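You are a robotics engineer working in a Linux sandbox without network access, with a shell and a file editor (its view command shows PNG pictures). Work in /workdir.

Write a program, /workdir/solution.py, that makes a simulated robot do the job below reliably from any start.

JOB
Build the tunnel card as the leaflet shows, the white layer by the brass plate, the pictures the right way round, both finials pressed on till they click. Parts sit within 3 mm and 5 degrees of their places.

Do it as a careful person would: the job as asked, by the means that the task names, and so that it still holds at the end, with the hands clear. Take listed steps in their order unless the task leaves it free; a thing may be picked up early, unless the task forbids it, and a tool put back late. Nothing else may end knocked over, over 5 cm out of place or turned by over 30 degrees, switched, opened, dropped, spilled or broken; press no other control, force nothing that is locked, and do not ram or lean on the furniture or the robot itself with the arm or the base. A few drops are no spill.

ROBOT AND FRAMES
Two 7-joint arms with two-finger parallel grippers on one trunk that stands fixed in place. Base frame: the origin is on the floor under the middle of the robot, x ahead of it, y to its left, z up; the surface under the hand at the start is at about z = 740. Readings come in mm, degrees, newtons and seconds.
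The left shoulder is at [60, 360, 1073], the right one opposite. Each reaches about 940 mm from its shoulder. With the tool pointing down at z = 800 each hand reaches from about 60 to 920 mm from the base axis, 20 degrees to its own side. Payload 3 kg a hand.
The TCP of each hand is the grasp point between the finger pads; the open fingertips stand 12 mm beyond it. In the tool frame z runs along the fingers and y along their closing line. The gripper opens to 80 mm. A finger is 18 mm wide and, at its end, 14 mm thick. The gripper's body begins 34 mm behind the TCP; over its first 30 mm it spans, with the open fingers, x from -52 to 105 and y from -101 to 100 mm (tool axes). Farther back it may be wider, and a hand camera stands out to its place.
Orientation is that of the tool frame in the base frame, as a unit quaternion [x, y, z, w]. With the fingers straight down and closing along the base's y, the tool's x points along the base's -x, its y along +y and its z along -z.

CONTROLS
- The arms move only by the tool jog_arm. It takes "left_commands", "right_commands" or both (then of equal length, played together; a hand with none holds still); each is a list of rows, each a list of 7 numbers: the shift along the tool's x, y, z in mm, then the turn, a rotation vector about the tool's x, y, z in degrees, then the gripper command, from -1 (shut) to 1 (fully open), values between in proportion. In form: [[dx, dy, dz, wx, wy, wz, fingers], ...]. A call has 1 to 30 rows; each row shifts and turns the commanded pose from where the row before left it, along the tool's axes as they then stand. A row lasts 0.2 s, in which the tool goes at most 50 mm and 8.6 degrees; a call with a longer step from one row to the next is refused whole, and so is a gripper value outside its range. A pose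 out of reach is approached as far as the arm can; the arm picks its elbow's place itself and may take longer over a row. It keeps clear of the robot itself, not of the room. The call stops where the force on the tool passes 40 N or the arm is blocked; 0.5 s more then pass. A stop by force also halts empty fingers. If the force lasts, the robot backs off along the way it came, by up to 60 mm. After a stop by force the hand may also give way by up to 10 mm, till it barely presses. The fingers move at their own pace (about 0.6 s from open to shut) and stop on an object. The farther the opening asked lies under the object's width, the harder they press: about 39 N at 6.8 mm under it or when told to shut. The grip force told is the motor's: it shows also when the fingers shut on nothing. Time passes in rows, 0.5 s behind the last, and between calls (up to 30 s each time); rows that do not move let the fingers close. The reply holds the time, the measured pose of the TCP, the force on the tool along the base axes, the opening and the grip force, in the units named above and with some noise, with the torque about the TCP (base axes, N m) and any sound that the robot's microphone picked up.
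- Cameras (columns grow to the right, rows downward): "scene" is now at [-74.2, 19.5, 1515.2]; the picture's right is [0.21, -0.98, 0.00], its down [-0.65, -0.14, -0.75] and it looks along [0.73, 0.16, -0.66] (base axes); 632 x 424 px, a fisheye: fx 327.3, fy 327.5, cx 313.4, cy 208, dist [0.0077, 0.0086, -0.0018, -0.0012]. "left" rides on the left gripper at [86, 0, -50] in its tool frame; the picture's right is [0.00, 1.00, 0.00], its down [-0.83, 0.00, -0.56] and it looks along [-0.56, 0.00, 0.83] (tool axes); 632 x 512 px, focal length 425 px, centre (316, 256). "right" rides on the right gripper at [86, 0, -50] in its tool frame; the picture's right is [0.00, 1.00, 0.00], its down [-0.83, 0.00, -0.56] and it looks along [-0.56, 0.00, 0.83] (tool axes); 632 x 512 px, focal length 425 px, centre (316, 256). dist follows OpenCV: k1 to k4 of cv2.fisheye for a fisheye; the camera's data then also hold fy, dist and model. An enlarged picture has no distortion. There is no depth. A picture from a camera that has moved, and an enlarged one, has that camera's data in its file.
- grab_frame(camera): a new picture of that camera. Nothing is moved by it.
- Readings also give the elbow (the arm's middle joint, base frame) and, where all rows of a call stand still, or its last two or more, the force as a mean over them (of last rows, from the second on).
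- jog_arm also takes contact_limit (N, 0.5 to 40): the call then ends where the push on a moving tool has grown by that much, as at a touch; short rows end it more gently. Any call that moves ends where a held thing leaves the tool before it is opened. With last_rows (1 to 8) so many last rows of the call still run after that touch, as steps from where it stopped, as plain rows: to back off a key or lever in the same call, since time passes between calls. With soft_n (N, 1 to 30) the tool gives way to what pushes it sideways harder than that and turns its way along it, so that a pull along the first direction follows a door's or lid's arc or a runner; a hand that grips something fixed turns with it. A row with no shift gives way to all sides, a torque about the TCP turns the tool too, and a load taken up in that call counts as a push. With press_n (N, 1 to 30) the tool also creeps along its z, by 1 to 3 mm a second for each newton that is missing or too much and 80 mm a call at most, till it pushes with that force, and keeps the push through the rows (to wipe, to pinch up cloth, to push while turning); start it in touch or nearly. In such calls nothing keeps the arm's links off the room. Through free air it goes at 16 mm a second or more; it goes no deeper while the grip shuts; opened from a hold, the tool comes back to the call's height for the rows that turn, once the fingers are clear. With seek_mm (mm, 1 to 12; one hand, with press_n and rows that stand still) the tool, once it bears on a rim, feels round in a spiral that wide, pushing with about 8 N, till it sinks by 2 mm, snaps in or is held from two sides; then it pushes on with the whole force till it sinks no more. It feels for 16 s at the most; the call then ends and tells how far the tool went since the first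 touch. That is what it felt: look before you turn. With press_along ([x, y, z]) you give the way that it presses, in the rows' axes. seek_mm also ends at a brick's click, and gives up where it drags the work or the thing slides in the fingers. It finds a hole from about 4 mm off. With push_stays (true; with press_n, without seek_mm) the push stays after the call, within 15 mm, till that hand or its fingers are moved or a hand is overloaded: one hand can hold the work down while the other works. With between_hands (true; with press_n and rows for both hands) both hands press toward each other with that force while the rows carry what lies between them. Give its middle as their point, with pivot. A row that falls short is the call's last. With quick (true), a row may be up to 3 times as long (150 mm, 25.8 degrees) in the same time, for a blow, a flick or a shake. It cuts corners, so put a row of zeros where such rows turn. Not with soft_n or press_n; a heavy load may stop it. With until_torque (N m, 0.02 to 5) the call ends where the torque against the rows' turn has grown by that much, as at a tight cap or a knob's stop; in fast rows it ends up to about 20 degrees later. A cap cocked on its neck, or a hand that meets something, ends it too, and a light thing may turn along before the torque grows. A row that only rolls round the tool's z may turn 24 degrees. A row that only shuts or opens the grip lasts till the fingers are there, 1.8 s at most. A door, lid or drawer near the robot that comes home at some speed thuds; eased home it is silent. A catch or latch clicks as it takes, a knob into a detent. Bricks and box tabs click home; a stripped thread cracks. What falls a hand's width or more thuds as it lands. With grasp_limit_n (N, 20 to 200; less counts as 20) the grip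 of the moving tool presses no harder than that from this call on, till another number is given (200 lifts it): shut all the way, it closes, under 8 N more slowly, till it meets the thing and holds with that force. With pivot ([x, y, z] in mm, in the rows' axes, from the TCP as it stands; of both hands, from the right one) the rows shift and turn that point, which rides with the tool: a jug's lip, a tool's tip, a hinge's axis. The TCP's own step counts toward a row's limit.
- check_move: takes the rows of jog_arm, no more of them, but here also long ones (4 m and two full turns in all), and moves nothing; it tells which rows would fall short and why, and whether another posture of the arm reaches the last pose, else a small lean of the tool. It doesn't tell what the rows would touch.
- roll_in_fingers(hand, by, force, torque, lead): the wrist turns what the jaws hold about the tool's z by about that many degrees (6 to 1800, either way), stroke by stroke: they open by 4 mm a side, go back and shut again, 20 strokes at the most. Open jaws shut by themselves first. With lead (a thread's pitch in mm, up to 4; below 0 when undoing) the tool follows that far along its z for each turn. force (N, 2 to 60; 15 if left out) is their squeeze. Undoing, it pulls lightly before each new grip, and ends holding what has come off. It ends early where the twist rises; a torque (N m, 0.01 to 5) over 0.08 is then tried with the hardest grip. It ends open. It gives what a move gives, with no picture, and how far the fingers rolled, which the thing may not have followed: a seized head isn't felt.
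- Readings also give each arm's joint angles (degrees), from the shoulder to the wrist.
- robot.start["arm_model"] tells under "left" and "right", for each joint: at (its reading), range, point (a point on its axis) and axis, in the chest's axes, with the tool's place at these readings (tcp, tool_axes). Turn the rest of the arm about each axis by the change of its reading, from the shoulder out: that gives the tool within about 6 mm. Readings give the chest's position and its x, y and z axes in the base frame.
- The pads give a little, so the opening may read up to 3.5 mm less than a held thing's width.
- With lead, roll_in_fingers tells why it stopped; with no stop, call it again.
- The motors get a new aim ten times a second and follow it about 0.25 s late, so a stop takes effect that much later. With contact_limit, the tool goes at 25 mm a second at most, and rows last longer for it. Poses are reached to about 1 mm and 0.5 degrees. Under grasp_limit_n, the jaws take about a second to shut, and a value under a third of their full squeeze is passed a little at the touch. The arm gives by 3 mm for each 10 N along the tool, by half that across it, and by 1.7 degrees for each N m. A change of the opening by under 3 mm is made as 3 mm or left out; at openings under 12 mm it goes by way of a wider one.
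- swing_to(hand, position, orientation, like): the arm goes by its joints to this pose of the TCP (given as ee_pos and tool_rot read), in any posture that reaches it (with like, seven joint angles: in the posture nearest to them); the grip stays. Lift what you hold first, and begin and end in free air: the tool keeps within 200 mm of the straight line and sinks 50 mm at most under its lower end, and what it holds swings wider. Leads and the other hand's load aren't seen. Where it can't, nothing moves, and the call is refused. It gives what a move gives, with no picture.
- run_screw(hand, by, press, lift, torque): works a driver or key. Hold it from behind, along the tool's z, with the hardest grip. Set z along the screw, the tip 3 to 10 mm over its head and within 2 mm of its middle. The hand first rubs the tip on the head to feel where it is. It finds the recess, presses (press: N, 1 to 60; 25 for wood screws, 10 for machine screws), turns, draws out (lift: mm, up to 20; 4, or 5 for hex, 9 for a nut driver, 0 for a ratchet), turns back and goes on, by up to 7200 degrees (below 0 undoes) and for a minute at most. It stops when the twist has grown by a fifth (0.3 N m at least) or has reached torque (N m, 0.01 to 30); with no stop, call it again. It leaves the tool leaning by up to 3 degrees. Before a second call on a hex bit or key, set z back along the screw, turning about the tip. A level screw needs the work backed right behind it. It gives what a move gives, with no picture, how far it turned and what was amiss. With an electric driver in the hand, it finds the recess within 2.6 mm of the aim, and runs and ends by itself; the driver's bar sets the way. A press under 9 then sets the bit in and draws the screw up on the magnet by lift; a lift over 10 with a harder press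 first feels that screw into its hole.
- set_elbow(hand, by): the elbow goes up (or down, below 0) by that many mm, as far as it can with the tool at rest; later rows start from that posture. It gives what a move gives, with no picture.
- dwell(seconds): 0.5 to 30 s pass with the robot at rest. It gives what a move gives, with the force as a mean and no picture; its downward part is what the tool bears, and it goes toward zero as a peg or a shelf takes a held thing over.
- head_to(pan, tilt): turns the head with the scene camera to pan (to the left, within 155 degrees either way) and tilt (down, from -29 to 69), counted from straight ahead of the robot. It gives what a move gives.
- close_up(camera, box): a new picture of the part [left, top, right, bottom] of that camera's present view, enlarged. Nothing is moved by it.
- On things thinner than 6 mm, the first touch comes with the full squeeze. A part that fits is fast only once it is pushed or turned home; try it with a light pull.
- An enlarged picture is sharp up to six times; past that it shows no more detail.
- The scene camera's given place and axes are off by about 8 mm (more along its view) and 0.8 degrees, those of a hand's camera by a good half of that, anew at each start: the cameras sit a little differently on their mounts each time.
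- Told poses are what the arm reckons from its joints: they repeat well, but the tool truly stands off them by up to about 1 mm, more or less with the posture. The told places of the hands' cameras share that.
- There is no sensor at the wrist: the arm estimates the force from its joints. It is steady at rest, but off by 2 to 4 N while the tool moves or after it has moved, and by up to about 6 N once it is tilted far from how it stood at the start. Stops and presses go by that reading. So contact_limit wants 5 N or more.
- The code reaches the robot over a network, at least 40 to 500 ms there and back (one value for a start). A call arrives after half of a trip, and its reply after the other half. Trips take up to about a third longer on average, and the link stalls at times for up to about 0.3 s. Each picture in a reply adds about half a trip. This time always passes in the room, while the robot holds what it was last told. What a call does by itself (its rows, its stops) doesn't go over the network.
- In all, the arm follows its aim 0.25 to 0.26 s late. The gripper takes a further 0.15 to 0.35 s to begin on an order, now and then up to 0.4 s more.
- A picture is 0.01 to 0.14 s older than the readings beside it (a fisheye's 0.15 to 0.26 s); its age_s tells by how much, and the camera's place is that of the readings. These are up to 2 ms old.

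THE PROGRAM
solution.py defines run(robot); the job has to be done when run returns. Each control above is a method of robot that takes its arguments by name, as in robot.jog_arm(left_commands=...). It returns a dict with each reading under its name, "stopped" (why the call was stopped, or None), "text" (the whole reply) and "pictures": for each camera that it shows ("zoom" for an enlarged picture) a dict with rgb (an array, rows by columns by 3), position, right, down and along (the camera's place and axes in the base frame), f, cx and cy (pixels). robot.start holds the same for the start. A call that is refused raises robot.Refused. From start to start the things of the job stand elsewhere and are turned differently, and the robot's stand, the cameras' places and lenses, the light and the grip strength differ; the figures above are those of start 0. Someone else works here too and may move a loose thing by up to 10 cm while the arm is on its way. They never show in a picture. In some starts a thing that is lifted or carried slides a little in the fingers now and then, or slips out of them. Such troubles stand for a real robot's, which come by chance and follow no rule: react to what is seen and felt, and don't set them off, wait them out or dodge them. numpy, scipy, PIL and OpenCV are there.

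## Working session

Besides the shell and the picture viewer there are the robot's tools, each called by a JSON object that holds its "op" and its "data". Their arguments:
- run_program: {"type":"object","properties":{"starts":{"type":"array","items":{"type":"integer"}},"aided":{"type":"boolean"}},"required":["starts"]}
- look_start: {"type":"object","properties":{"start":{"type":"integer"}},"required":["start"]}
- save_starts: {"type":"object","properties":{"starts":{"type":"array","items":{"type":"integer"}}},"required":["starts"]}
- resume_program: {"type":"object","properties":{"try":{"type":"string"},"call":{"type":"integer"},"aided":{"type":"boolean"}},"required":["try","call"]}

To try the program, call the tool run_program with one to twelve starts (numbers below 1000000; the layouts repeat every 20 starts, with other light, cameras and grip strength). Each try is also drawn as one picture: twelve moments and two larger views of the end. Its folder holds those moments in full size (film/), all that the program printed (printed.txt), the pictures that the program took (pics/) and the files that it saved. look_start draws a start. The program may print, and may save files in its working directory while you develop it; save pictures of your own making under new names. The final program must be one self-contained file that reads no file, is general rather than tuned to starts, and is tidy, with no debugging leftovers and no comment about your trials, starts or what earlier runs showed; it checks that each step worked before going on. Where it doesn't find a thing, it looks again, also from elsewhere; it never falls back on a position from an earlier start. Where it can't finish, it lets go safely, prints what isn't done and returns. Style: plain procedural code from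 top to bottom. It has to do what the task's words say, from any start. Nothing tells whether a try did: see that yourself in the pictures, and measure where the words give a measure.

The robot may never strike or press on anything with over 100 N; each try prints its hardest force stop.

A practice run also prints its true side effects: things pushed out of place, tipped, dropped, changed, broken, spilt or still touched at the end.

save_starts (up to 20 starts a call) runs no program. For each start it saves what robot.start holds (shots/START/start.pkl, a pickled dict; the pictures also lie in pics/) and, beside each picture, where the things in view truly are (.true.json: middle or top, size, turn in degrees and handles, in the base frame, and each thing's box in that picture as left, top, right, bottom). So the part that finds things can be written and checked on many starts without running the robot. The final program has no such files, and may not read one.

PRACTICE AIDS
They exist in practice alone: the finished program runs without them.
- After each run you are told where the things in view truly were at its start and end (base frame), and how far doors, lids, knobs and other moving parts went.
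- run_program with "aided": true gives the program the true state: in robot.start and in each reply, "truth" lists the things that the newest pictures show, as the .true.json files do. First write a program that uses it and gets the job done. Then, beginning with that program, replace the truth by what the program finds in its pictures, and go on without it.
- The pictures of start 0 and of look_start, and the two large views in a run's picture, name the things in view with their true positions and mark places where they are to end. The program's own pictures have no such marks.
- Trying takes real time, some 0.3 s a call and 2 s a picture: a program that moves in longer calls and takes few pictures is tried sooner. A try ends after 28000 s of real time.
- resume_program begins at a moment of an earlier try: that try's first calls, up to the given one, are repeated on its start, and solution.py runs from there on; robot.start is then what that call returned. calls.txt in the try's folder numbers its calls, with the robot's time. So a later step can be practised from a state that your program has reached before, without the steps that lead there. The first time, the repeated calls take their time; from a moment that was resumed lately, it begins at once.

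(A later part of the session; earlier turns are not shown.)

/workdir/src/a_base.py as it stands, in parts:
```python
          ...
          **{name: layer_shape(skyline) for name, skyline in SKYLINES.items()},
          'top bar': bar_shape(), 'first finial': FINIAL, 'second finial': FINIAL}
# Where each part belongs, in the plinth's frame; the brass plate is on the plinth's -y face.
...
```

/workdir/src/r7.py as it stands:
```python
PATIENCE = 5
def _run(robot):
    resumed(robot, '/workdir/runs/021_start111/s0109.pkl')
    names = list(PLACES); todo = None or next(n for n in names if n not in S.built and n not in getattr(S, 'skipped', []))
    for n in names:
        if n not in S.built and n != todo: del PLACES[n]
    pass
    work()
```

View /workdir/v/m.png

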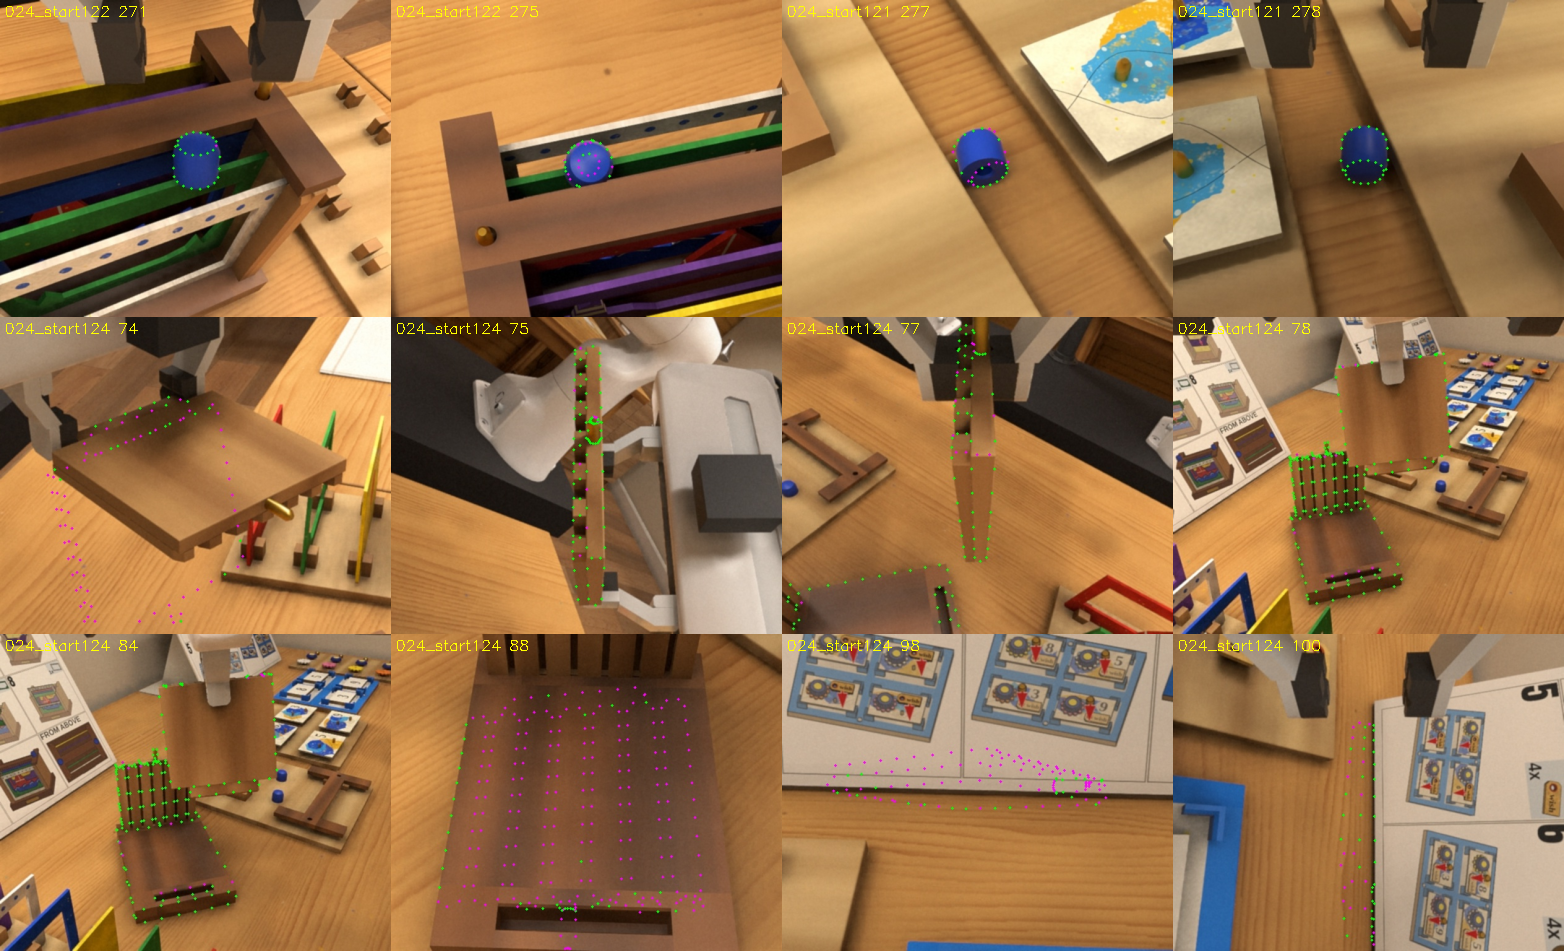

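```bash
cd /workdir; awk '$2>=226 && $2<=247' runs/024_start124/jog.txt | sed 's/  */ /g' | cut -c1-150|grep ^right; grep -A3 'hand_over' runs/024_start124/log.txt | tail -1; python vw.py 024_start124:262:284 | grep cand| cut -c1-170; python vw.py 024_start132:551:772 024_start125:378:445 | cut -c1-110 | grep -v '^cand\|\] top\|^stopped in row . (.* force on the to*o*$' | sed 's/Setback: the //; s/first finial//'
```

```text
right 228 17 [ 557.3 78.7 983.3 -163.3 -46.5 15. ] [ 164. -73. -92. 88. -59. 87. -141.] 112 [-1.9 -0.6 1.3] 10.6 None
right 232 18 [ 557.7 78.9 976.2 -163.2 -47.8 14. ] [ 164. -75. -91. 89. -62. 87. -141.] 115 [-1.6 -0.6 0.4] 10.3 None
right 236 32 [ 563.9 77.6 967. -163.8 -47.9 12.9] [ 164. -77. -90. 88. -65. 88. -141.] 114 [-0.1 0. 0.1] 10.3 None
right 239 30 [ 563.9 77.6 967. -163.8 -47.9 12.9] [ 164. -77. -90. 88. -65. 88. -141.] 114 [-0.1 0.1 0. ] 10.3 None
right 242 30 [ 567.8 76.6 958.6 -164.2 -49.1 11.2] [ 164. -79. -90. 88. -68. 88. -141.] 116 [-1.8 0. 0.6] 10.3 None
right 245 63 [ 595.7 69.3 882.8 -167.2 -54.7 2.3] [ 164. -87. -91. 89. -83. 87. -144.] 120 [-2.5 -1.2 0.4] 10.3 None
right 246 2 [ 595.7 69.3 882.9 -167.2 -54.7 2.3] [ 164. -87. -91. 89. -83. 87. -144.] 120 [-2.5 -1.1 0.4] 10.3 None
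  put (right second side) c 226 t 576.8
== 024_start132
v[211, 212] fir 1.00 vs [-0.1 0.3 -0.4] tilt 0/0 yaw 0/79  True
take () c 556
 (right ([0. 0. -0.5 127.3 127.3 0.] 16 28 0.00) 0)
v[213] fir 0.97 vs [0.6 -0.5 -0.5] tilt 0/0 yaw 0/79
fingers did not get hold of the  c 562
v[214, 215] fir 0.98 vs [-0.2 0.3 -0.1] tilt 0/0 yaw 0/79  True
take () c 566
 (right ([0. 0. -0.5 0. 180. 0.] 16 28 0.00) 0)
v[216] fir 0.93 vs [-0.4 0.9 0.6] tilt 0/0 yaw 0/79
put (right ) c 573
[test drop]  [607. 33. 905.]
right arm stopped: the held thing left the tool c 575
v[220, 221] fir 0.55 vs [7.6 74.8 8.5] tilt 116/180 yaw 3/-98 False
v[230, 231] fir 0.91 vs [-0.2 0.1 1.4] tilt 180/180 yaw 0/-98  True
take () c 612
 (right ([-1.6 2.8 -18.9 20.9 -12.1 118.6] 16 28 26.67) 0)
v[232] fir 0.91 vs [-0.3 -0.9 1.9] tilt 180/180 yaw 90/-98
fingers did not get hold of the  c 618
v[233, 234] fir 0.89 vs [-0.1 0.2 1.9] tilt 180/180 yaw 0/-98  True
take () c 623
 (right ([0.4 1.6 -19.4 6.5 -8.5 74.8] 16 28 28.33) 0)
v[235] fir 1.00 vs [0.5 -0.7 2.] tilt 180/180 yaw 90/-98
fingers did not get hold of the  c 632
v[244, 245] fir 0.91 vs [0. 0.9 1.4] tilt 180/180 yaw 0/-115  True
take () c 657
 (right ([3.1 0.8 -18.9 28.7 3.8 -162.7] 16 28 26.67) 0)
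v[246] fir 0.89 vs [-0.6 1. 2.2] tilt 180/180 yaw 90/-115
set_down (right) c 664
stopped in row 13 (right hand): the force on the t
v[255, 256] fir 0.80 vs [-1.3 0.1 0.4] tilt 90/90 yaw 109/108  True
take () c 693
 (left ([-9.4 0. -8.4 137.9 -0. 115.7] 16 28 13.33) 0)
v[257] fir 0.43 vs [60.4 -16.3 -2.] tilt 90/90 yaw 18/-77
 is not where it was c 697
v[261, 262] fir 0.50 vs [84.9 -21.8 0.7] tilt 118/90 yaw 178/-84 False
v[271, 272] fir 0.88 vs [-0.9 0.5 -0.1] tilt 90/90 yaw 97/-84  True
take () c 734
 (left ([-9.4 0. -8.4 137.9 -0. 115.7] 16 28 13.33) 0)
v[273] fir 0.93 vs [-0.9 0.9 0.] tilt 90/90 yaw 7/-84
set_down (left) c 741
v[274, 275] fir 0.77 vs [-0.4 0.7 -0.6] tilt 0/0 yaw 0/96  True
take () c 750
 (left ([0. 0. -0.5 127.3 127.3 0.] 16 28 0.00) 0)
v[276] fir 1.00 vs [-1. 0.5 -0.5] tilt 0/0 yaw 0/96
put (left ) c 757
v[277, 278] fir 0.91 vs [0.3 0.8 -0.9] tilt 1/1 yaw -112/-14
v[279, 280] fir 1.00 vs [0.2 0.5 -0.7] tilt 0/1 yaw -111/-14
 did not go in c 765
set_down (left) c 766
stopped in row 12 (left hand): the force on the to
v[281, 282] sec 0.59 vs [116.6 -384.1 -114.4] tilt 72/0 yaw 0/31 False
== 024_start125
take (green layer) c 384
 (left ([0. 0. -3. 0. 180. 0.] 3 30 0.00) 20)
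v[146] gre 0.90 vs [-0.8 -0.7 -3.1] tilt 0/0 yaw -91/-91
fingers did not get hold of the green layer c 390
v[147, 148, 149] blu 0.67 vs [40.6 -56.6 -154.5] tilt 1/24 yaw -103/-41
v[147, 148, 149] red 0.89 vs [-0.5 1. 0.2] tilt 0/0 yaw -102/-102
v[147, 148, 149] pur 0.89 vs [-0.9 1.6 -0.3] tilt 1/0 yaw -102/-102
v[147, 148, 149] yel 0.79 vs [-2.4 1.3 0.7] tilt 2/0 yaw -103/-102
v[147, 148, 149] sec 0.91 vs [-1.3 0.6 0.2] tilt 0/0 yaw 78/78
v[147, 148, 149] fir 0.80 vs [-1. 0.1 0.5] tilt 0/0 yaw -102/-102
v[150, 151] yel 0.91 vs [-5. 1.6 0.7] tilt 6/0 yaw -102/-102  True
take (yellow layer) c 400
 (left ([0. 0. 2. 0. 180. 0.] 3 14 8.00) -20)
v[152] yel 0.91 vs [-2.8 3.7 0.2] tilt 4/0 yaw -104/-104
fingers did not get hold of the yellow layer c 406
v[153, 154] yel 0.81 vs [-16.4 3.3 0.8] tilt 3/0 yaw 76/-104 False
v[163, 164] yel 0.74 vs [-10.3 18.9 -0.9] tilt 90/0 yaw -49/-104  True
take (yellow layer) c 436
 (left ([61. 0. -20. 127.3 0. -127.3] 3 19 0.00) 0)
v[165] yel 0.78 vs [4.8 6.9 -1.1] tilt 90/0 yaw 164/-104
fingers did not get hold of the yellow layer c 444
v[174, 175] yel 0.87 vs [-9.9 9.8 0.9] tilt 177/0 yaw 77/-103 False
```

```bash
cd /workdir; ls; wc -l src/*; cat mk.sh; cat rs.sh
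```

```text
__pycache__
bak
bench.py
bench2.py
dr.py
e1.py
e2.py
eng.py
fit0.py
geo.py
lg.sh
lib0.py
mk.sh
mont.py
mot.py
off.py
pics
pl.py
reach.py
rs.sh
runs
shots
show.py
showraw.py
solution.py
src
start0
sub.py
t1.py
t10.py
t11.py
t12.py
t13.py
t14.py
t15.py
t16.py
t17.py
t18.py
t19.py
t2.py
t20.py
t21.py
t22.py
t23.py
t24.py
t25.py
t26.py
t3.py
t4.py
t5.py
t6.py
t7.py
t8.py
t9.py
v
vw.py
  243 src/a_base.py
  144 src/b_arm.py
  209 src/c_see.py
  345 src/d_find.py
  133 src/e_card.py
  247 src/f_hold.py
  170 src/g_job.py
    8 src/r4.py
   19 src/r5.py
   16 src/r6.py
    8 src/r7.py
  113 src/z_dev.py
 1655 total
#!/bin/bash
cd /workdir; if [ "$1" = final ]; then cat src/[a-y]_*.py > solution.py; else cat src/[a-y]_*.py src/z_dev.py $1 > solution.py; fi; python -m py_compile solution.py && wc -l solution.py
#!/bin/bash
# rs.sh run call [more python]: resume at a saved state, finish that part only
cd /workdir; cat > src/r7.py <<P
PATIENCE = ${PAT:-5}
def _run(robot):
    resumed(robot, '/workdir/runs/$1/s$(printf %04d $2).pkl')
    names = list(PLACES); todo = ${TODO:-None} or next(n for n in names if n not in S.built and n not in getattr(S, 'skipped', []))
    for n in names:
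        if n not in S.built and n != todo: del PLACES[n]
    ${3:-pass}
    work()
P
./mk.sh src/r7.py
```

```bash
cd /workdir; cat src/a_base.py src/b_arm.py
```

```text
"""Builds the tunnel card: two sides, six layers, the top bar and two finials on the plinth.

Lengths are in mm and angles in degrees. A pose is a 4 x 4 matrix in the base frame.
Each part is found by its colour and outline, and measured by fitting its edges to pictures.
"""
import collections
import functools
import itertools
import math
import types

import cv2
import numpy as np
from numpy.linalg import inv, norm
from scipy.ndimage import gaussian_filter1d, maximum_filter1d
from scipy.optimize import least_squares
from scipy.spatial.transform import Rotation

TABLE = 740.0
CLEAR = TABLE + 150  # whatever travels stays above this height
SIGN = {'left': 1, 'right': -1}
OTHER = {'left': 'right', 'right': 'left'}
S = types.SimpleNamespace()  # all that is known of the robot and the parts


class Setback(Exception):
    """A step went wrong; the part has to be looked for and taken anew."""


# ---------------------------------------------------------------- poses

def frame(place=(0, 0, 0), turn=(0, 0, 0)):
    pose = np.eye(4)
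    pose[:3, :3] = Rotation.from_rotvec(turn, degrees=True).as_matrix()
    pose[:3, 3] = place
    return pose


def twist(six):
    return frame(six[:3], six[3:])


def untwist(pose):
    return np.r_[pose[:3, 3], Rotation.from_matrix(pose[:3, :3]).as_rotvec(degrees=True)]


def apply(pose, points):
    return np.asarray(points, float) @ pose[:3, :3].T + pose[:3, 3]


def raised(pose, by):
    return frame((0, 0, by)) @ pose


def down(place, yaw=0, pitch=0):
    """A tool pose with the fingers down; a positive pitch lowers the camera's side."""
    return frame(place, (0, 0, yaw)) @ frame(turn=(0, 180 - pitch, 0))


def heading(vector):
    return math.degrees(math.atan2(vector[1], vector[0]))


def tilt(pose):
    return math.degrees(math.acos(np.clip(pose[2, 2], -1, 1)))


def slant(pose):
    """How far a tool points off straight down."""
    return 180 - tilt(pose)


def wrap(angle):
    return (angle + 180) % 360 - 180


# ---------------------------------------------------------------- shapes
# A shape has straight edges, boxes (x0, x1, y0, y1, z0, z1) that fill it, and round posts
# (x, y, outline of (radius, z) from the top down). Each part's origin is the middle of its top.

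def shape(edges, boxes, posts=()):
    return {'edges': np.array(edges, float).reshape(-1, 2, 3), 'boxes': np.array(boxes, float), 'posts': list(posts)}


def loop(points):
    return [(points[i - 1], points[i]) for i in range(len(points))]


def circle(u, v, radius, n):
    return [(u + radius * math.cos(a), v + radius * math.sin(a)) for a in np.arange(n) * 2 * math.pi / n]


def rectangle(x0, x1, y0, y1, z):
    return loop([(x0, y0, z), (x1, y0, z), (x1, y1, z), (x0, y1, z)])


def box_edges(x0, x1, y0, y1, z0, z1):
    uprights = [((x, y, z0), (x, y, z1)) for x in (x0, x1) for y in (y0, y1)]
    return rectangle(x0, x1, y0, y1, z0) + rectangle(x0, x1, y0, y1, z1) + uprights


def prism(near, far):
    return loop(near) + loop(far) + list(zip(near, far))


def plinth_shape():
    body = (-73, 73, -52, 52, -18, 0)
    slots = rectangle(56.7, 66.7, -30.3, 30.3, 0) + rectangle(-66.7, -56.7, -30.3, 30.3, 0)
    return shape(box_edges(*body) + slots, [body])


def side_shape():
    """The grooves open toward +x."""
    wall, tenon = (-5.5, 0.6, -46, 46, -88, 0), (-4.7, 4.7, -30, 30, -97.5, -88)
    edges, boxes = box_edges(*wall) + box_edges(*tenon), [wall, tenon]
    for rib in range(-42, 43, 14):
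        y0, y1 = max(rib - 5.3, -46), min(rib + 5.3, 46)
        t0, t1 = max(rib - 3.1, -46), min(rib + 3.1, 46)
        boxes.append((0.6, 5.5, y0, y1, -88, -3.7))
        edges += [((5.5, t0, 0), (5.5, t1, 0)), ((5.5, y0, -88), (5.5, y1, -88))]
        for y, t in ((y0, t0), (y1, t1)):
            edges += [((0.6, t, 0), (5.5, t, 0)), ((5.5, t, 0), (5.5, y, -3.7)), ((5.5, y, -3.7), (5.5, y, -88))]
    pin = (-2.5, 0, [(1.5, 14), (2.5, 12), (2.5, 0)])
    return shape(edges, boxes + [(-4.2, -0.8, -1.7, 1.7, 0, 12)], [pin])


def layer_shape(skyline):
    """Seen from the front (-y), x runs to the right; the skyline is the window's lower rim."""
    rims = [[(-60, 0), (-60, -81), (-57, -84), (57, -84), (60, -81), (60, 0)]]
    boxes = [(-60, 60, -1.5, 1.5, -81, 0)]
    if skyline:
        rims.append([(50, -12.7), (-50, -12.7)] + skyline)
        boxes = [(-60, 60, -1.5, 1.5, -13, 0), (-60, -50, -1.5, 1.5, -81, 0), (50, 60, -1.5, 1.5, -81, 0)]
        boxes += [(a[0], b[0], -1.5, 1.5, -81, min(a[1], b[1])) for a, b in zip(skyline, skyline[1:])]
    edges = []
    for rim in rims:
        edges += prism([(x, -1.5, z) for x, z in rim], [(x, 1.5, z) for x, z in rim])
    for figure, y in itertools.product(() if skyline else (SUN, CLOUD), (-1.5, 1.5)):
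        edges += loop([(x, y, z) for x, z in figure])
    return shape(edges, boxes + [(-57, 57, -1.5, 1.5, -84, -81)])


def bar_shape():
    half = [(-73, -44), (-55, -44), (-55, -10), (55, -10), (55, -44), (73, -44)]
    rim = half + [(-x, -y) for x, y in half]
    edges = prism([(x, y, 0) for x, y in rim], [(x, y, -6) for x, y in rim])
    for x, z in itertools.product((-64, 64), (0, -6)):
        edges += loop([(*point, z) for point in circle(x, 0, 3.3, 10)])
    return shape(edges, [(-73, 73, -10, 10, -6, 0), (-73, -55, -44, 44, -6, 0), (55, 73, -44, 44, -6, 0)])


def hand_boxes(width):
    """The fingers, the gripper's body, the camera and the wrist, in the tool frame."""
    w = width / 2
    return np.array([(-10.5, 10.5, w, w + 14, -8, 13), (-10.5, 10.5, -w - 14, -w, -8, 13),
                     (-12, 12, w, w + 26, -34, -8), (-12, 12, -w - 26, -w, -34, -8),
                     (-24, 24, -102, 102, -110, -34), (-52, -24, -16, 16, -75, -34), (60, 100, -22, 22, -90, -46),
                     (-45, 45, -45, 45, -250, -110)])


def corners(boxes):
    return np.array([c for b in boxes for c in itertools.product(b[0:2], b[2:4], b[4:6])])


SKYLINES = {  # in the order of building, from the back groove to the front one
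    'yellow layer': [],
    'purple layer': [(-50, -49.4), (8, -49.4), (18, -40.6), (28, -38.4), (31, -19.5), (35, -15.5), (39, -19.5),
                     (42, -38.4), (50, -37.4)],
    'red layer': [(-50, -58.6), (-42, -58.6), (-40, -48.4), (-22, -17.4), (-8, -47.4), (-6, -58.6), (50, -58.6)],
    'blue layer': [(-50, -63.4), (-36, -56.4), (-31, -64.4), (-12, -57.4), (-7, -65.4), (14, -55.4), (19, -64.4),
                   (40, -54.4), (50, -62.4)],
    'green layer': [(-50, -53.3), (-44, -68.3), (-39, -59.3), (-33, -70.3), (20, -72.3), (32, -68.3), (37, -57.3),
                    (42, -67.3), (50, -46.5)],
    'white layer': [(-50, -74), (50, -74)],
}
SUN = circle(-2.4, -34.2, 15, 16)
CLOUD = [(-45.7, -22.2), (-28.4, -17.7), (-15.5, -22.3), (-17, -26.6), (-29.1, -22.2), (-45, -25.4)]
FINIAL = shape(loop([(*point, -15) for point in circle(0, 0, 3.75, 10)]), [(-5.6, 5.6, -5.6, 5.6, -15, -1.5)],
               [(0, 0, [(6.6, -1.5), (8.05, -4.2), (8.05, -15)])])
SHAPES = {'plinth': plinth_shape(), 'first side': side_shape(), 'second side': side_shape(),
          **{name: layer_shape(skyline) for name, skyline in SKYLINES.items()},
          'top bar': bar_shape(), 'first finial': FINIAL, 'second finial': FINIAL}
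# Where each part belongs, in the plinth's frame; the brass plate is on the plinth's -y face.
PLACES = {'plinth': frame(), 'first side': frame((-61.6, 0, 88)), 'second side': frame((61.6, 0, 88), (0, 0, 180)),
          **{name: frame((0, 35 - 14 * i, 84)) for i, name in enumerate(SKYLINES)},
          'top bar': frame((0, 0, 94)), 'first finial': frame((-64, 0, 109)), 'second finial': frame((64, 0, 109))}

STANDS_ON = {'plinth': 2, 'side': 11, 'layer': 9, 'bar': 17.5, 'finial': 5}  # a laid-out part's foot over the table
HOLDERS = {  # the boxes of the stand or rest that lie round a laid-out part, in its frame
    'layer': np.array([(-68, 68, -21, 21, -93, -84), (-54, -42, -9, 9, -84, -70), (42, 54, -9, 9, -84, -70)]),
    'side': np.array([(-40, 40, -60, 60, -108, -103), (-13, 13, -52, 52, -103, -88)]),
    'bar': np.array([(-84, 84, -50, 110, -23.5, -18.5), (-73, -55, -40, 40, -18.5, -6), (55, 73, -40, 40, -18.5, -6)])}


def kind(name):
    return name.split()[-1]


def centre(name):
    return (extent(name).min(0) + extent(name).max(0)) / 2


def skin(name, n):
    """Points strewn over the part's faces."""
    rng, boxes = np.random.default_rng(0), SHAPES[name]['boxes']
    size = boxes[:, 1::2] - boxes[:, 0::2]
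    which = rng.choice(len(boxes), n, p=size.prod(1) / size.prod(1).sum())
    along = rng.uniform(0.15, 0.85, (n, 3))
    along[np.arange(n), rng.integers(3, size=n)] = rng.integers(2, size=n)
    return boxes[which, 0::2] + size[which] * along


def halo(name, n):
    """Points just beside a flat part, in its plane."""
    boxes, size = SHAPES[name]['boxes'], np.ptp(extent(name), axis=0)
    points = centre(name) + np.random.default_rng(0).uniform(-0.5, 0.5, (20 * n, 3)) * (size + 24) * (size > size.min())
    gap = norm(np.maximum(0, np.maximum(boxes[:, 0::2] - points[:, None], points[:, None] - boxes[:, 1::2])), axis=2).min(1)
    return points[abs(gap - size.min() / 2 - 5) < 2][:n]


def extent(name):
    return corners(SHAPES[name]['boxes'])


def outline(names):
    return np.vstack([apply(S.pose[name], extent(name)) for name in names])


def solids(skip=()):
    """The poses and boxes of all parts whose place is known."""
    return [(pose, SHAPES[name]['boxes']) for name, pose in S.pose.items() if name not in skip]


def within(points, solids, margin):
    """Which of the points lie within the margin of the solids."""
    hit = np.zeros(len(points), bool)
    for place, boxes in solids:
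        low, high, p = boxes[:, 0::2] - margin, boxes[:, 1::2] + margin, apply(inv(place), points)
        near = ((p > low.min(0)) & (p < high.max(0))).all(1)
        hit[near] |= ((p[near, None] > low) & (p[near, None] < high)).all(2).any(1)
    return hit


# ---------------------------------------------------------------- the arms

WRIST = (0, 0, -207)  # in the tool frame


def tool(hand):
    pose = frame(S.reply[hand + '_ee_pos'])
    pose[:3, :3] = Rotation.from_quat(S.reply[hand + '_tool_rot']).as_matrix()
    return pose


def width(hand):
    return S.reply[hand + '_width']


def shoulder(hand):
    return np.add(S.robot.start['chest position'], S.robot.start['arm_model'][hand]['point'][0])


def arm_state(hand, pose):
    """The reach that the arm has to spare at this tool pose, the angle of its last joint, and how its wrist is wrung."""
    x, y, z = apply(inv(pose), shoulder(hand))
    spare = 719 - math.hypot(math.hypot(x, y) - 88, z + 207)
    elbow = apply(inv(pose), (shoulder(hand) + apply(pose, WRIST)) / 2 + (0, 0, 75 + 0.7 * spare))
    wrung = abs(wrap(heading(elbow) - heading((x, y)))) + max(0, 110 - norm(elbow[:2]))
    return spare, wrap(SIGN[hand] * heading(elbow) + 45) - 45, wrung


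def strain(hand, pose):
    """0 for an easy tool pose; it grows toward the trunk, the end of the arm's reach and that of the wrist's range."""
    spare, roll, wrung = arm_state(hand, pose)
    cramped = max(0, 250 - norm(apply(pose, WRIST)[:2])) + max(0, spare - 430) + max(0, wrung - 60)
    return max(0, 30 - spare) ** 2 / 60 + 100 * (spare < 3) + max(0, abs(roll + 45) - 150) / 5 + cramped / 4


def jog(hand, rows, **options):
    """Plays the rows; returns why they stopped short, or None."""
    for i in range(0, len(rows), 30):
        commands = [[*map(float, row), S.grip[hand]] for row in rows[i:i + 30]]
        S.reply = S.robot.jog_arm(**{hand + '_commands': commands}, **options)
        S.clicked |= 'snap' in S.reply['text']
        if S.held[hand]:
            S.pose[S.held[hand]] = tool(hand) @ S.hold[hand]
        if S.reply['stopped']:
            return S.reply['stopped']
    return None


def follow(hand, poses, step=40, **options):
    """Moves the tool through the poses in straight lines."""
    rows, now = [], tool(hand)
    for pose in poses:
        d = untwist(inv(now) @ pose)
        n = math.ceil(max(norm(d[:3]) / step, norm(d[3:]) / 8))
        rows += [np.r_[Rotation.from_rotvec(-d[3:] * i / n, degrees=True).apply(d[:3]), d[3:]] / n for i in range(n)]
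        now = pose
    return jog(hand, rows + [np.zeros(6)], **options)


def move(hand, poses, step=40, **options):
    """Like follow, for a way that ought to be free."""
    why = follow(hand, poses, step, **options)
    if why:
        raise Setback(f'the {hand} arm stopped: {why}')


def feel_toward(hand, goal, step):
    """Goes slowly toward the goal till the hand touches something; returns how far it stopped short."""
    follow(hand, [goal], step, contact_limit=8)
    return norm(goal[:3, 3] - tool(hand)[:3, 3])


def fingers(hand, opening):
    S.grip[hand] = opening / 40 - 1
    jog(hand, np.zeros((4, 6)))


def above_all(hand, pose):
    """The pose, raised till the hand and its load clear everything on the table."""
    points = corners(hand_boxes(width(hand)))
    if S.held[hand]:
        points = np.vstack([points, apply(S.hold[hand], extent(S.held[hand]))])
    return raised(pose, max(0, CLEAR - apply(pose, points)[:, 2].min()))


def cross_over(hand, goal):
    """Goes up, across and down to the goal, turning the way round that the wrist allows."""
    S.parked[hand], start = False, tool(hand)
    turn = Rotation.from_matrix(goal[:3, :3] @ start[:3, :3].T)
    spin = wrap(2 * heading(turn.as_quat()[[3, 2]]))
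    lean = (Rotation.from_euler('z', -spin, degrees=True) * turn).as_rotvec(degrees=True)
    if abs(spin) > 25:
        wanted = SIGN[hand] * (arm_state(hand, goal)[1] - S.reply[hand + '_joint angles'][6])
        spin += 360 * round((wanted - spin) / 360)
    shift = goal[:3, 3] - start[:3, 3]
    n = math.ceil(max(norm(shift) / 36, math.hypot(spin, norm(lean)) / 7.5, 1))
    poses = []
    for s in np.linspace(0, 1, n + 1):
        pose = frame(turn=(0, 0, spin * s)) @ frame(turn=lean * s) @ start
        pose[:3, 3] = start[:3, 3] + shift * s
        poses.append(above_all(hand, pose))
    move(hand, poses + [goal])


def park(hand):
    """Takes the hand out to its own side and gives the arm its plain posture back."""
    if S.parked[hand]:
        return
    home = down((520, SIGN[hand] * 500, TABLE + 300))
    cross_over(hand, home)
    if abs(S.reply[hand + '_joint angles'][2]) > 25:
        S.reply = S.robot.swing_to(hand=hand, position=home[:3, 3].tolist(), orientation=[0, 1, 0, 0],
                                   like=[-17, -5, 0, 130, 0, 55, -17])
    S.parked[hand] = True


def travel(hand, goal):
    park(OTHER[hand])
    cross_over(hand, goal)


def arm_gap(hand, pose):
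    """How far the arm would, at this tool pose, be from the other arm as that now stands."""
    def links(pose, elbow):
        wrist = apply(pose, WRIST)
        return np.vstack([np.linspace(pose[:3, 3], wrist, 3), np.linspace(wrist, elbow, 4)])
    own = links(pose, (shoulder(hand) + pose[:3, 3]) / 2 + (-100, 0, 300))
    return norm(own[:, None] - links(tool(OTHER[hand]), S.reply[OTHER[hand] + '_elbow']), axis=2).min()


@functools.cache
def hand_points(opening):
    """Points that fill the hand."""
    axes = [[np.linspace(b[i], b[i + 1], 2 + int((b[i + 1] - b[i]) / (7 if b[5] > -100 else 15))) for i in (0, 2, 4)]
            for b in hand_boxes(opening)]
    return np.vstack([np.stack(np.meshgrid(*a), -1).reshape(-1, 3) for a in axes])


def clash(pose, opening, solids, margin=3):
    """How much of the hand would, at this tool pose, lie under the table or within the margin of the solids."""
    points = apply(pose, hand_points(opening))
    return int((within(points, solids, margin) | (points[:, 2] < TABLE - 2)).sum())
```

```bash
cd /workdir; cat src/c_see.py src/e_card.py
```

```text
# ---------------------------------------------------------------- pictures and edge fits

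MOUNT = frame((86, 0, -50), (0, -34.2, 0)) @ frame(turn=(0, 0, 90))  # a hand's camera in the tool frame


def eye_pose(target, distance, yaw, elevation):
    """The tool pose whose camera faces the target, looking along that yaw and so steeply down."""
    pose = down((0, 0, 0), yaw, 55.8 - elevation)
    eye = pose @ MOUNT
    pose[:3, 3] = target - distance * eye[:3, 2] - eye[:3, 3]
    return pose


def view_from(hand, pose):
    """The data of the hand's camera at this tool pose, and the hands that may stand in its way."""
    hands = [(pose, hand_boxes(width(hand))[:5]), (tool(OTHER[hand]), hand_boxes(width(OTHER[hand])))]
    return {'hand': hand, 'eye': pose @ MOUNT @ S.mount_error[hand], 'f': 425, 'centre': np.array([316, 256]),
            'size': np.array([632, 512]), 'hands': hands}


def picture(hand, points=None):
    """A view from the hand's camera, enlarged on the points if there are any."""
    view = view_from(hand, tool(hand))
    if points is None:
        shot = S.robot.grab_frame(camera=hand)['pictures'][hand]
    else:
        uv = np.clip(pixels(view, points), 0, view['size'])
        least = max(1 / 6, 85 / norm(points - view['eye'][:3, 3], axis=1).min())
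        half = view['centre'] * min(1, max(least, *(np.ptp(uv, axis=0) * 1.1 + 30) / view['size']))
        middle = np.clip((uv.min(0) + uv.max(0)) / 2, half, view['size'] - half)
        box = np.rint(np.r_[middle - half, middle + half]).astype(int).tolist()
        shot = S.robot.close_up(camera=hand, box=box)['pictures']['zoom']
    told = frame(shot['position'])
    told[:3, :3] = Rotation.from_matrix(np.column_stack([shot['right'], shot['down'], shot['along']])).as_matrix()
    return {**view, 'told': told, 'eye': told @ S.mount_error[hand], 'f': shot['f'],
            'centre': np.array([shot['cx'], shot['cy']]), 'size': np.array(shot['rgb'].shape[1::-1]),
            'image': cv2.GaussianBlur(shot['rgb'].astype(np.float32), (0, 0), 0.7)}


def viewpoint(hand, names, distance, wish):
    """The tool pose that suits the arm, shows most of the parts, and meets the wish (a cost of yaw and elevation)."""
    points = np.vstack([apply(S.pose[name], skin(name, 20)) for name in names])
    target, options = (points.min(0) + points.max(0)) / 2, []
    outward = heading(target - shoulder(hand))
    for turn, elevation, far in itertools.product(range(-105, 106, 15), (30, 42, 54, 66), (0, 60)):
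        wanted = eye_pose(target, distance + far, outward + turn, elevation)
        pose = above_all(hand, wanted)
        beyond = apply(pose, corners(hand_boxes(80)))[:, 0].max() - S.back
        cost = strain(hand, pose) + wish(outward + turn, elevation) + abs(turn) / 100 + far / 60 + S.rng.random() * S.setbacks
        cost += (pose[2, 3] - wanted[2, 3]) / 20 + max(0, beyond) / 3 + max(0, 250 - arm_gap(hand, pose)) / 3
        options.append((cost + 10 * (1 - in_sight(view_from(hand, pose), points, solids(skip=names)).mean()), pose))
    return min(options, key=lambda option: option[0])[1]


def look_round(hand, names, distance, count, enlarged=True):
    """Views of the parts from so many different sides."""
    if S.held[OTHER[hand]] not in names:
        park(OTHER[hand])
    views = []

    def wish(yaw, elevation):
        return abs(elevation - 54) / 20 + sum(max(0, 55 - abs(wrap(yaw - heading(view['eye'][:, 2])))) / 8 for view in views)

    for _ in range(count):
        cross_over(hand, viewpoint(hand, names, distance, wish))
        views.append(picture(hand, outline(names) if enlarged else None))
    return views


def pixels(view, points):
    d = apply(inv(view['eye']), points)
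    return view['centre'] + view['f'] * d[..., :2] / np.maximum(d[..., 2:], 1)


def sample(image, uv):
    """The image's values at these pixel places; uv has three axes."""
    uv = (uv - 0.5).astype(np.float32)
    return cv2.remap(image, uv[..., 0], uv[..., 1], cv2.INTER_LINEAR, borderMode=cv2.BORDER_REPLICATE)


def in_sight(view, points, blockers):
    """Which of the points lie in the picture with nothing in front of them."""
    uv = pixels(view, points)
    seen = ((uv > 3) & (uv < view['size'] - 3)).all(1)
    for pose, boxes in blockers + view['hands']:
        eye = apply(inv(pose), view['eye'][:3, 3])
        rays = apply(inv(pose), points[seen])[:, None] - eye + 1e-9
        t0, t1 = (boxes[:, 0::2] + 0.05 - eye) / rays, (boxes[:, 1::2] - 0.05 - eye) / rays
        enter, leave = np.minimum(t0, t1).max(2), np.maximum(t0, t1).min(2)
        seen[seen] = ~((enter < leave) & (enter < 1) & (leave > 0)).any(1)
    return seen


def post_edges(post, eye):
    """The outline and the rims of a round post, as they show from the eye."""
    x, y, outline = post
    facing = math.atan2(eye[1] - y, eye[0] - x)
    angles = facing + np.linspace(-0.5, 1.5, 17) * math.pi
    rings = [np.column_stack([x + r * np.cos(angles), y + r * np.sin(angles), np.full(17, z)]) for r, z in outline]
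    edges = [(a[i], b[i]) for a, b in zip(rings, rings[1:]) for i in (0, 8)]
    for ring, whole in ((rings[0], eye[2] > outline[0][1]), (rings[-1], eye[2] < outline[-1][1])):
        edges += list(zip(ring[:16 if whole else 8], ring[1:]))
    return np.array(edges)


def visible_pieces(view, poses, blockers):
    """The parts' edges that show in the view, cut into short pieces (base frame)."""
    edges = []
    for name, pose in poses.items():
        eye = apply(inv(pose), view['eye'][:3, 3])
        edges += [apply(pose, e) for e in (SHAPES[name]['edges'], *(post_edges(p, eye) for p in SHAPES[name]['posts']))]
    edges = np.vstack(edges)
    uv, length = pixels(view, edges), norm(edges[:, 1] - edges[:, 0], axis=1)
    counts = np.ceil(np.minimum(norm(uv[:, 1] - uv[:, 0], axis=1) / 28, length / 1.5)).astype(int)
    which = np.repeat(np.arange(len(edges)), counts)
    number = np.arange(len(which)) - np.repeat(np.cumsum(counts) - counts, counts)
    along = (number[:, None] + (0.1, 0.9)) / counts[which, None]
    pieces = edges[which, :1] + (edges[which, 1:] - edges[which, :1]) * along[..., None]
    uv = pixels(view, pieces)
    own = [(pose, SHAPES[name]['boxes']) for name, pose in poses.items()]
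    seen = in_sight(view, pieces.reshape(-1, 3), own + blockers).reshape(-1, 2).all(1)
    return pieces[seen & (norm(uv[:, 1] - uv[:, 0], axis=1) > 1.5)]


def edge_profiles(view, pieces, offsets):
    """For each piece: its middle and normal in the picture, and how strong an edge is at each offset across it."""
    ends = pixels(view, pieces)
    run = ends[:, 1] - ends[:, 0]
    normals = run[:, ::-1] * (-1, 1) / (norm(run, axis=1, keepdims=True) + 1e-9)
    across = normals[:, None] * np.pad(offsets, 2, 'reflect', reflect_type='odd')[:, None]
    colours = sum(sample(view['image'], (ends[:, 0] + run * t)[:, None] + across) for t in np.linspace(0, 1, 7)) / 7
    contrast = norm(colours[:, 4:] - colours[:, :-4], axis=2) / ((colours[:, 4:] + colours[:, :-4]).mean(2) / 2 + 25)
    return ends.mean(1), normals, contrast


def nearest_edges(view, pieces, reach):
    """For each piece: the nearest edge point in the picture, the normal, and a weight that is 0 if there is none."""
    offsets = np.arange(-reach, reach + 0.1, 0.5)
    middles, normals, c = edge_profiles(view, pieces, offsets)
    peak = (c[:, 1:-1] >= c[:, :-2]) & (c[:, 1:-1] > c[:, 2:]) & (c[:, 1:-1] > 0.035)
    weights = peak * c[:, 1:-1] / (c[:, 1:-1] + 0.15)
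    i, k = np.arange(len(c)), (weights * np.exp(-2 * (offsets[1:-1] / reach) ** 2)).argmax(1)
    left, top, right = c[i, k], c[i, k + 1], c[i, k + 2]
    offset = offsets[k + 1] + np.clip(0.25 * (left - right) / np.minimum(left - 2 * top + right, -1e-6), -0.5, 0.5)
    return middles + normals * offset[:, None], normals, weights[i, k]


def best_change(x, step, slopes, strength, offsets):
    """Random search, ever finer, for the change of x that lays most pieces on edges."""
    rng, best = np.random.default_rng(0), np.zeros((1, 6))
    pitch = offsets[1] - offsets[0]
    spread = norm(slopes, axis=1).mean() / pitch
    while True:
        size = max(1, int(step * spread / 4))
        blurred = gaussian_filter1d(maximum_filter1d(strength, size, axis=1), size / 2, axis=1)
        tries = np.vstack([best, best[rng.integers(len(best), size=3000)] + step * rng.normal(size=(3000, 6))])
        k = np.clip(np.rint((tries @ slopes.T - offsets[0]) / pitch).astype(int), 0, len(offsets) - 1)
        score = blurred[np.arange(len(slopes)), k].mean(1) - 0.002 * ((x + tries) ** 2).sum(1)
        best = tries[np.argsort(-score)[:40]]
        if step * spread < 1.2:
            return best[0]
        step *= 0.6


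def fit(views, poses, sigma, about):
    """Moves the parts together till their edges match the views.

    sigma tells how far they may be off along and round the axes of the frame `about`.
    Returns the motion and the share of their edges that the pictures then bear out.
    """
    blockers, x = solids(skip=poses), np.zeros(6)

    def motion(x):
        return about @ twist(x * sigma) @ inv(about)

    def sighting(view, reach):
        pieces = visible_pieces(view, {name: motion(x) @ pose for name, pose in poses.items()}, blockers)
        if len(pieces) < 6:
            return None
        points, normals, weights = nearest_edges(view, pieces, reach)
        middles = pixels(view, pieces).mean(1)
        nudged = [pixels(view, apply(motion(x + 0.01 * d) @ inv(motion(x)), pieces)).mean(1) for d in np.eye(6)]
        return view, pieces, ((np.array(nudged) - middles) * normals).sum(2).T / 0.01, ((points - middles) * normals).sum(1), weights

    for step, reach in ((1.3, 3), (0.6, 3), (0.3, 3), (0, 6), (0, 3), (0, 3)):
        seen = [s for s in (sighting(view, reach) for view in views) if s]
        if not seen:
            return np.eye(4), 0.0
        slopes, gaps, weights = (np.concatenate([s[i] for s in seen]) for i in (2, 3, 4))
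        if step:
            offsets = np.arange(-120, 121) * max(0.5, step * norm(slopes, axis=1).mean() / 50)
            contrast = np.vstack([edge_profiles(view, pieces, offsets)[2] for view, pieces, *_ in seen])
            x = x + best_change(x, step, slopes, contrast / (contrast + 0.15), offsets)
            continue
        for _ in range(4):
            trust = weights / (1 + (4 * gaps / reach) ** 2) * min(1, 40 * len(seen) / len(gaps))
            change = np.linalg.solve(slopes.T * trust @ slopes + np.eye(6), slopes.T * trust @ gaps - x)
            x, gaps = x + change, gaps - slopes @ change
    return motion(x), float(np.mean((weights > 0) & (np.abs(gaps) < 1.5)))


def measure(views, names, sigma, about=None, least=0.6):
    """Corrects the poses of these parts by the views; tells whether they show them there."""
    poses = {name: S.pose[name] for name in names}
    motion, share = fit(views, poses, sigma, poses[names[0]] if about is None else about)
    if share < least:
        return False
    S.pose.update({name: motion @ pose for name, pose in poses.items()})
    return True
# ---------------------------------------------------------------- the plinth and the cameras

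def calibrate(hand):
    """Finds how the hand's camera really sits, from views of the plinth from several sides."""
    sightings, outward = [], heading(S.pose['plinth'][:3, 3] - shoulder(hand))
    park(OTHER[hand])
    for turn, steep, distance in ((-75, 54, 200), (-30, 42, 330), (30, 66, 190), (75, 54, 300)):
        cross_over(hand, viewpoint(hand, ['plinth'], distance,
                                   lambda yaw, elevation: abs(yaw - outward - turn) / 8 + abs(elevation - steep) / 8))
        view = picture(hand, outline(['plinth']) * 1.3 - 0.3 * S.pose['plinth'][:3, 3])
        motion, share = fit([view], {'plinth': S.pose['plinth']}, (9, 9, 5, 0.5, 0.5, 3), S.pose['plinth'])
        if share < 0.7:
            raise Setback('the plinth is not where it was')
        seen = motion @ S.pose['plinth']
        pieces = visible_pieces(view, {'plinth': seen}, solids(skip=['plinth']))
        sightings.append((view, apply(inv(seen), pieces.mean(1)), *nearest_edges(view, pieces, 3)))

    def plinth_at(x):
        return frame((*seen[:2, 3] + x[:2], TABLE + 20), (0, 0, heading(seen[:2, 0]) + x[2]))

    def residuals(x):
        """x: the plinth's place, the mount's error, and a small error of the arm in each view."""
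        out = [x[3:9] / (5, 5, 5, 0.6, 0.6, 0.6)]
        for (view, model, points, normals, weights), wobble in zip(sightings, x[9:].reshape(-1, 6)):
            uv = pixels({**view, 'eye': view['told'] @ twist(x[3:9] + wobble)}, apply(plinth_at(x), model))
            out += [((uv - points) * normals).sum(1) * np.sqrt(weights) / 0.5, wobble / (0.3, 0.3, 0.3, 0.06, 0.06, 0.06)]
        return np.concatenate(out)

    x = least_squares(residuals, np.zeros(9 + 6 * len(sightings))).x
    x = least_squares(residuals, x, loss='soft_l1').x
    if np.abs(x[9:].reshape(-1, 6)[:, :3]).max() > 1.5:
        raise Setback('the views of the plinth disagree')
    S.mount_error[hand], S.pose['plinth'] = twist(x[3:9]), plinth_at(x)
    return [{**view, 'eye': view['told'] @ S.mount_error[hand]} for view, *_ in sightings]


def face_the_plate(views):
    """Turns the plinth's frame so that the brass plate is on its -y face."""
    evidence = []
    for view, y in itertools.product(views, (-52, 52)):
        eye = apply(inv(S.pose['plinth']), view['eye'][:3, 3])
        spots = apply(S.pose['plinth'], [(x, y, -9) for x in (-12, -4, 4, 12, -45, -35, 35, 45)])
        if eye[1] / y > 1.8 and in_sight(view, spots, solids()).all():
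            red = sample(view['image'], pixels(view, spots)[None])[0, :, 0]
            shines = np.median(red[:4]) / np.median(red[4:])
            evidence.append(np.clip(shines - 1.4, -0.4, 0.8) * np.sign(y))
    if abs(sum(evidence)) < 0.25:
        raise Setback('the brass plate was not made out')
    if sum(evidence) > 0:
        S.pose['plinth'] = S.pose['plinth'] @ frame(turn=(0, 0, 180))


def take_stock():
    """Finds the plinth, sets the cameras right by it, and notes roughly where the other parts are."""
    S.pose, views = {}, survey()
    found = [option for view in views[0::4] + views[1::4] for option in candidates('plinth', [view], False)[:1]]
    S.pose['plinth'] = max(found, key=lambda option: option[1])[0]
    S.back = S.pose['plinth'][0, 3] + 130
    face_the_plate(calibrate('left') + calibrate('right'))
    S.overview = S.first_survey = views = [{**view, 'eye': view['told'] @ S.mount_error[view['hand']]} for view in views]
    for name in list(PLACES)[1:]:
        for pose, rating in candidates(name, views, False, kin(name))[:1]:
            if rating > 0.7:
                S.pose[name] = pose
    S.holders = [(pose, HOLDERS[kind(name)]) for name, pose in S.pose.items() if kind(name) in HOLDERS]
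    S.back = max(S.back, outline([name for name in S.pose if kind(name) != 'finial'])[:, 0].max() + 30)
    S.built = ['plinth']


# ---------------------------------------------------------------- the card

def goals(name):
    """The poses that are right for the part on the card."""
    turns = {'bar': (0, 180), 'finial': range(0, 360, 30)}.get(kind(name), (0,))
    return [S.pose['plinth'] @ PLACES[name] @ frame(turn=(0, 0, turn)) for turn in turns]


def misfit(name):
    """How the part stands off its place: sideways, upward, and by angle."""
    d = min((untwist(inv(goal) @ S.pose[name]) for goal in goals(name)), key=norm)
    return norm(d[:2]), d[2], norm(d[3:]) * (kind(name) != 'finial') + tilt(S.pose[name]) / 3 * (kind(name) == 'finial')


def in_place(name):
    aside, up, angle = misfit(name)
    return aside < 2.2 and abs(up) < 1.8 and angle < 2.2


def settle_card(plinth):
    """Notes the plinth's pose, and that of the parts on it."""
    S.pose['plinth'] = plinth
    S.pose.update({name: goals(name)[0] for name in S.built})


def anchored(view):
    """The view, with its eye shifted so that it shows the card where that is known to be."""
    card = {name: S.pose[name] for name in S.built}
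    motion, share = fit([view], card, (2, 2, 1.2, 0.15, 0.15, 1), S.pose['plinth'])
    if share < 0.6:
        raise Setback('the card does not look as it should')
    return {**view, 'eye': inv(motion) @ view['eye']}


def find_card():
    """Measures the plinth anew, and searches for it if it has been moved; returns the close views."""
    was = S.pose['plinth']
    for attempt in range(2):
        views = look_round(nearer_hand('plinth'), S.built, 320, 3)
        if measure(views, S.built, (5, 5, 0.4, 0, 0, 3), least=0.7) or measure(views, ['plinth'], (5, 5, 0.4, 0, 0, 3)):
            settle_card(S.pose['plinth'])
            return views
        if attempt == 0:
            for name in S.built:
                del S.pose[name]
            found = candidates('plinth', survey(), False, [was])
            plinth = found[0][0] if found else was
            settle_card(plinth @ frame(turn=(0, 0, 180 * (plinth[:2, 0] @ was[:2, 0] < 0))))
    settle_card(was)
    raise Setback('the card was not found')


def audit():
    """Looks the card over from the top down; a part that is not seen in its place no longer counts as built."""
    views = [anchored(view) for view in find_card()]
    for name in S.built[:0:-1]:
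        if measure(views, [name], (1, 1, 2, 1, 1, 1), least=0.45) and in_place(name):
            S.pose[name] = goals(name)[0]
            if kind(name) == 'bar':  # it locks in, and hides, all that is under it
                return
        else:
            S.built.remove(name)
```

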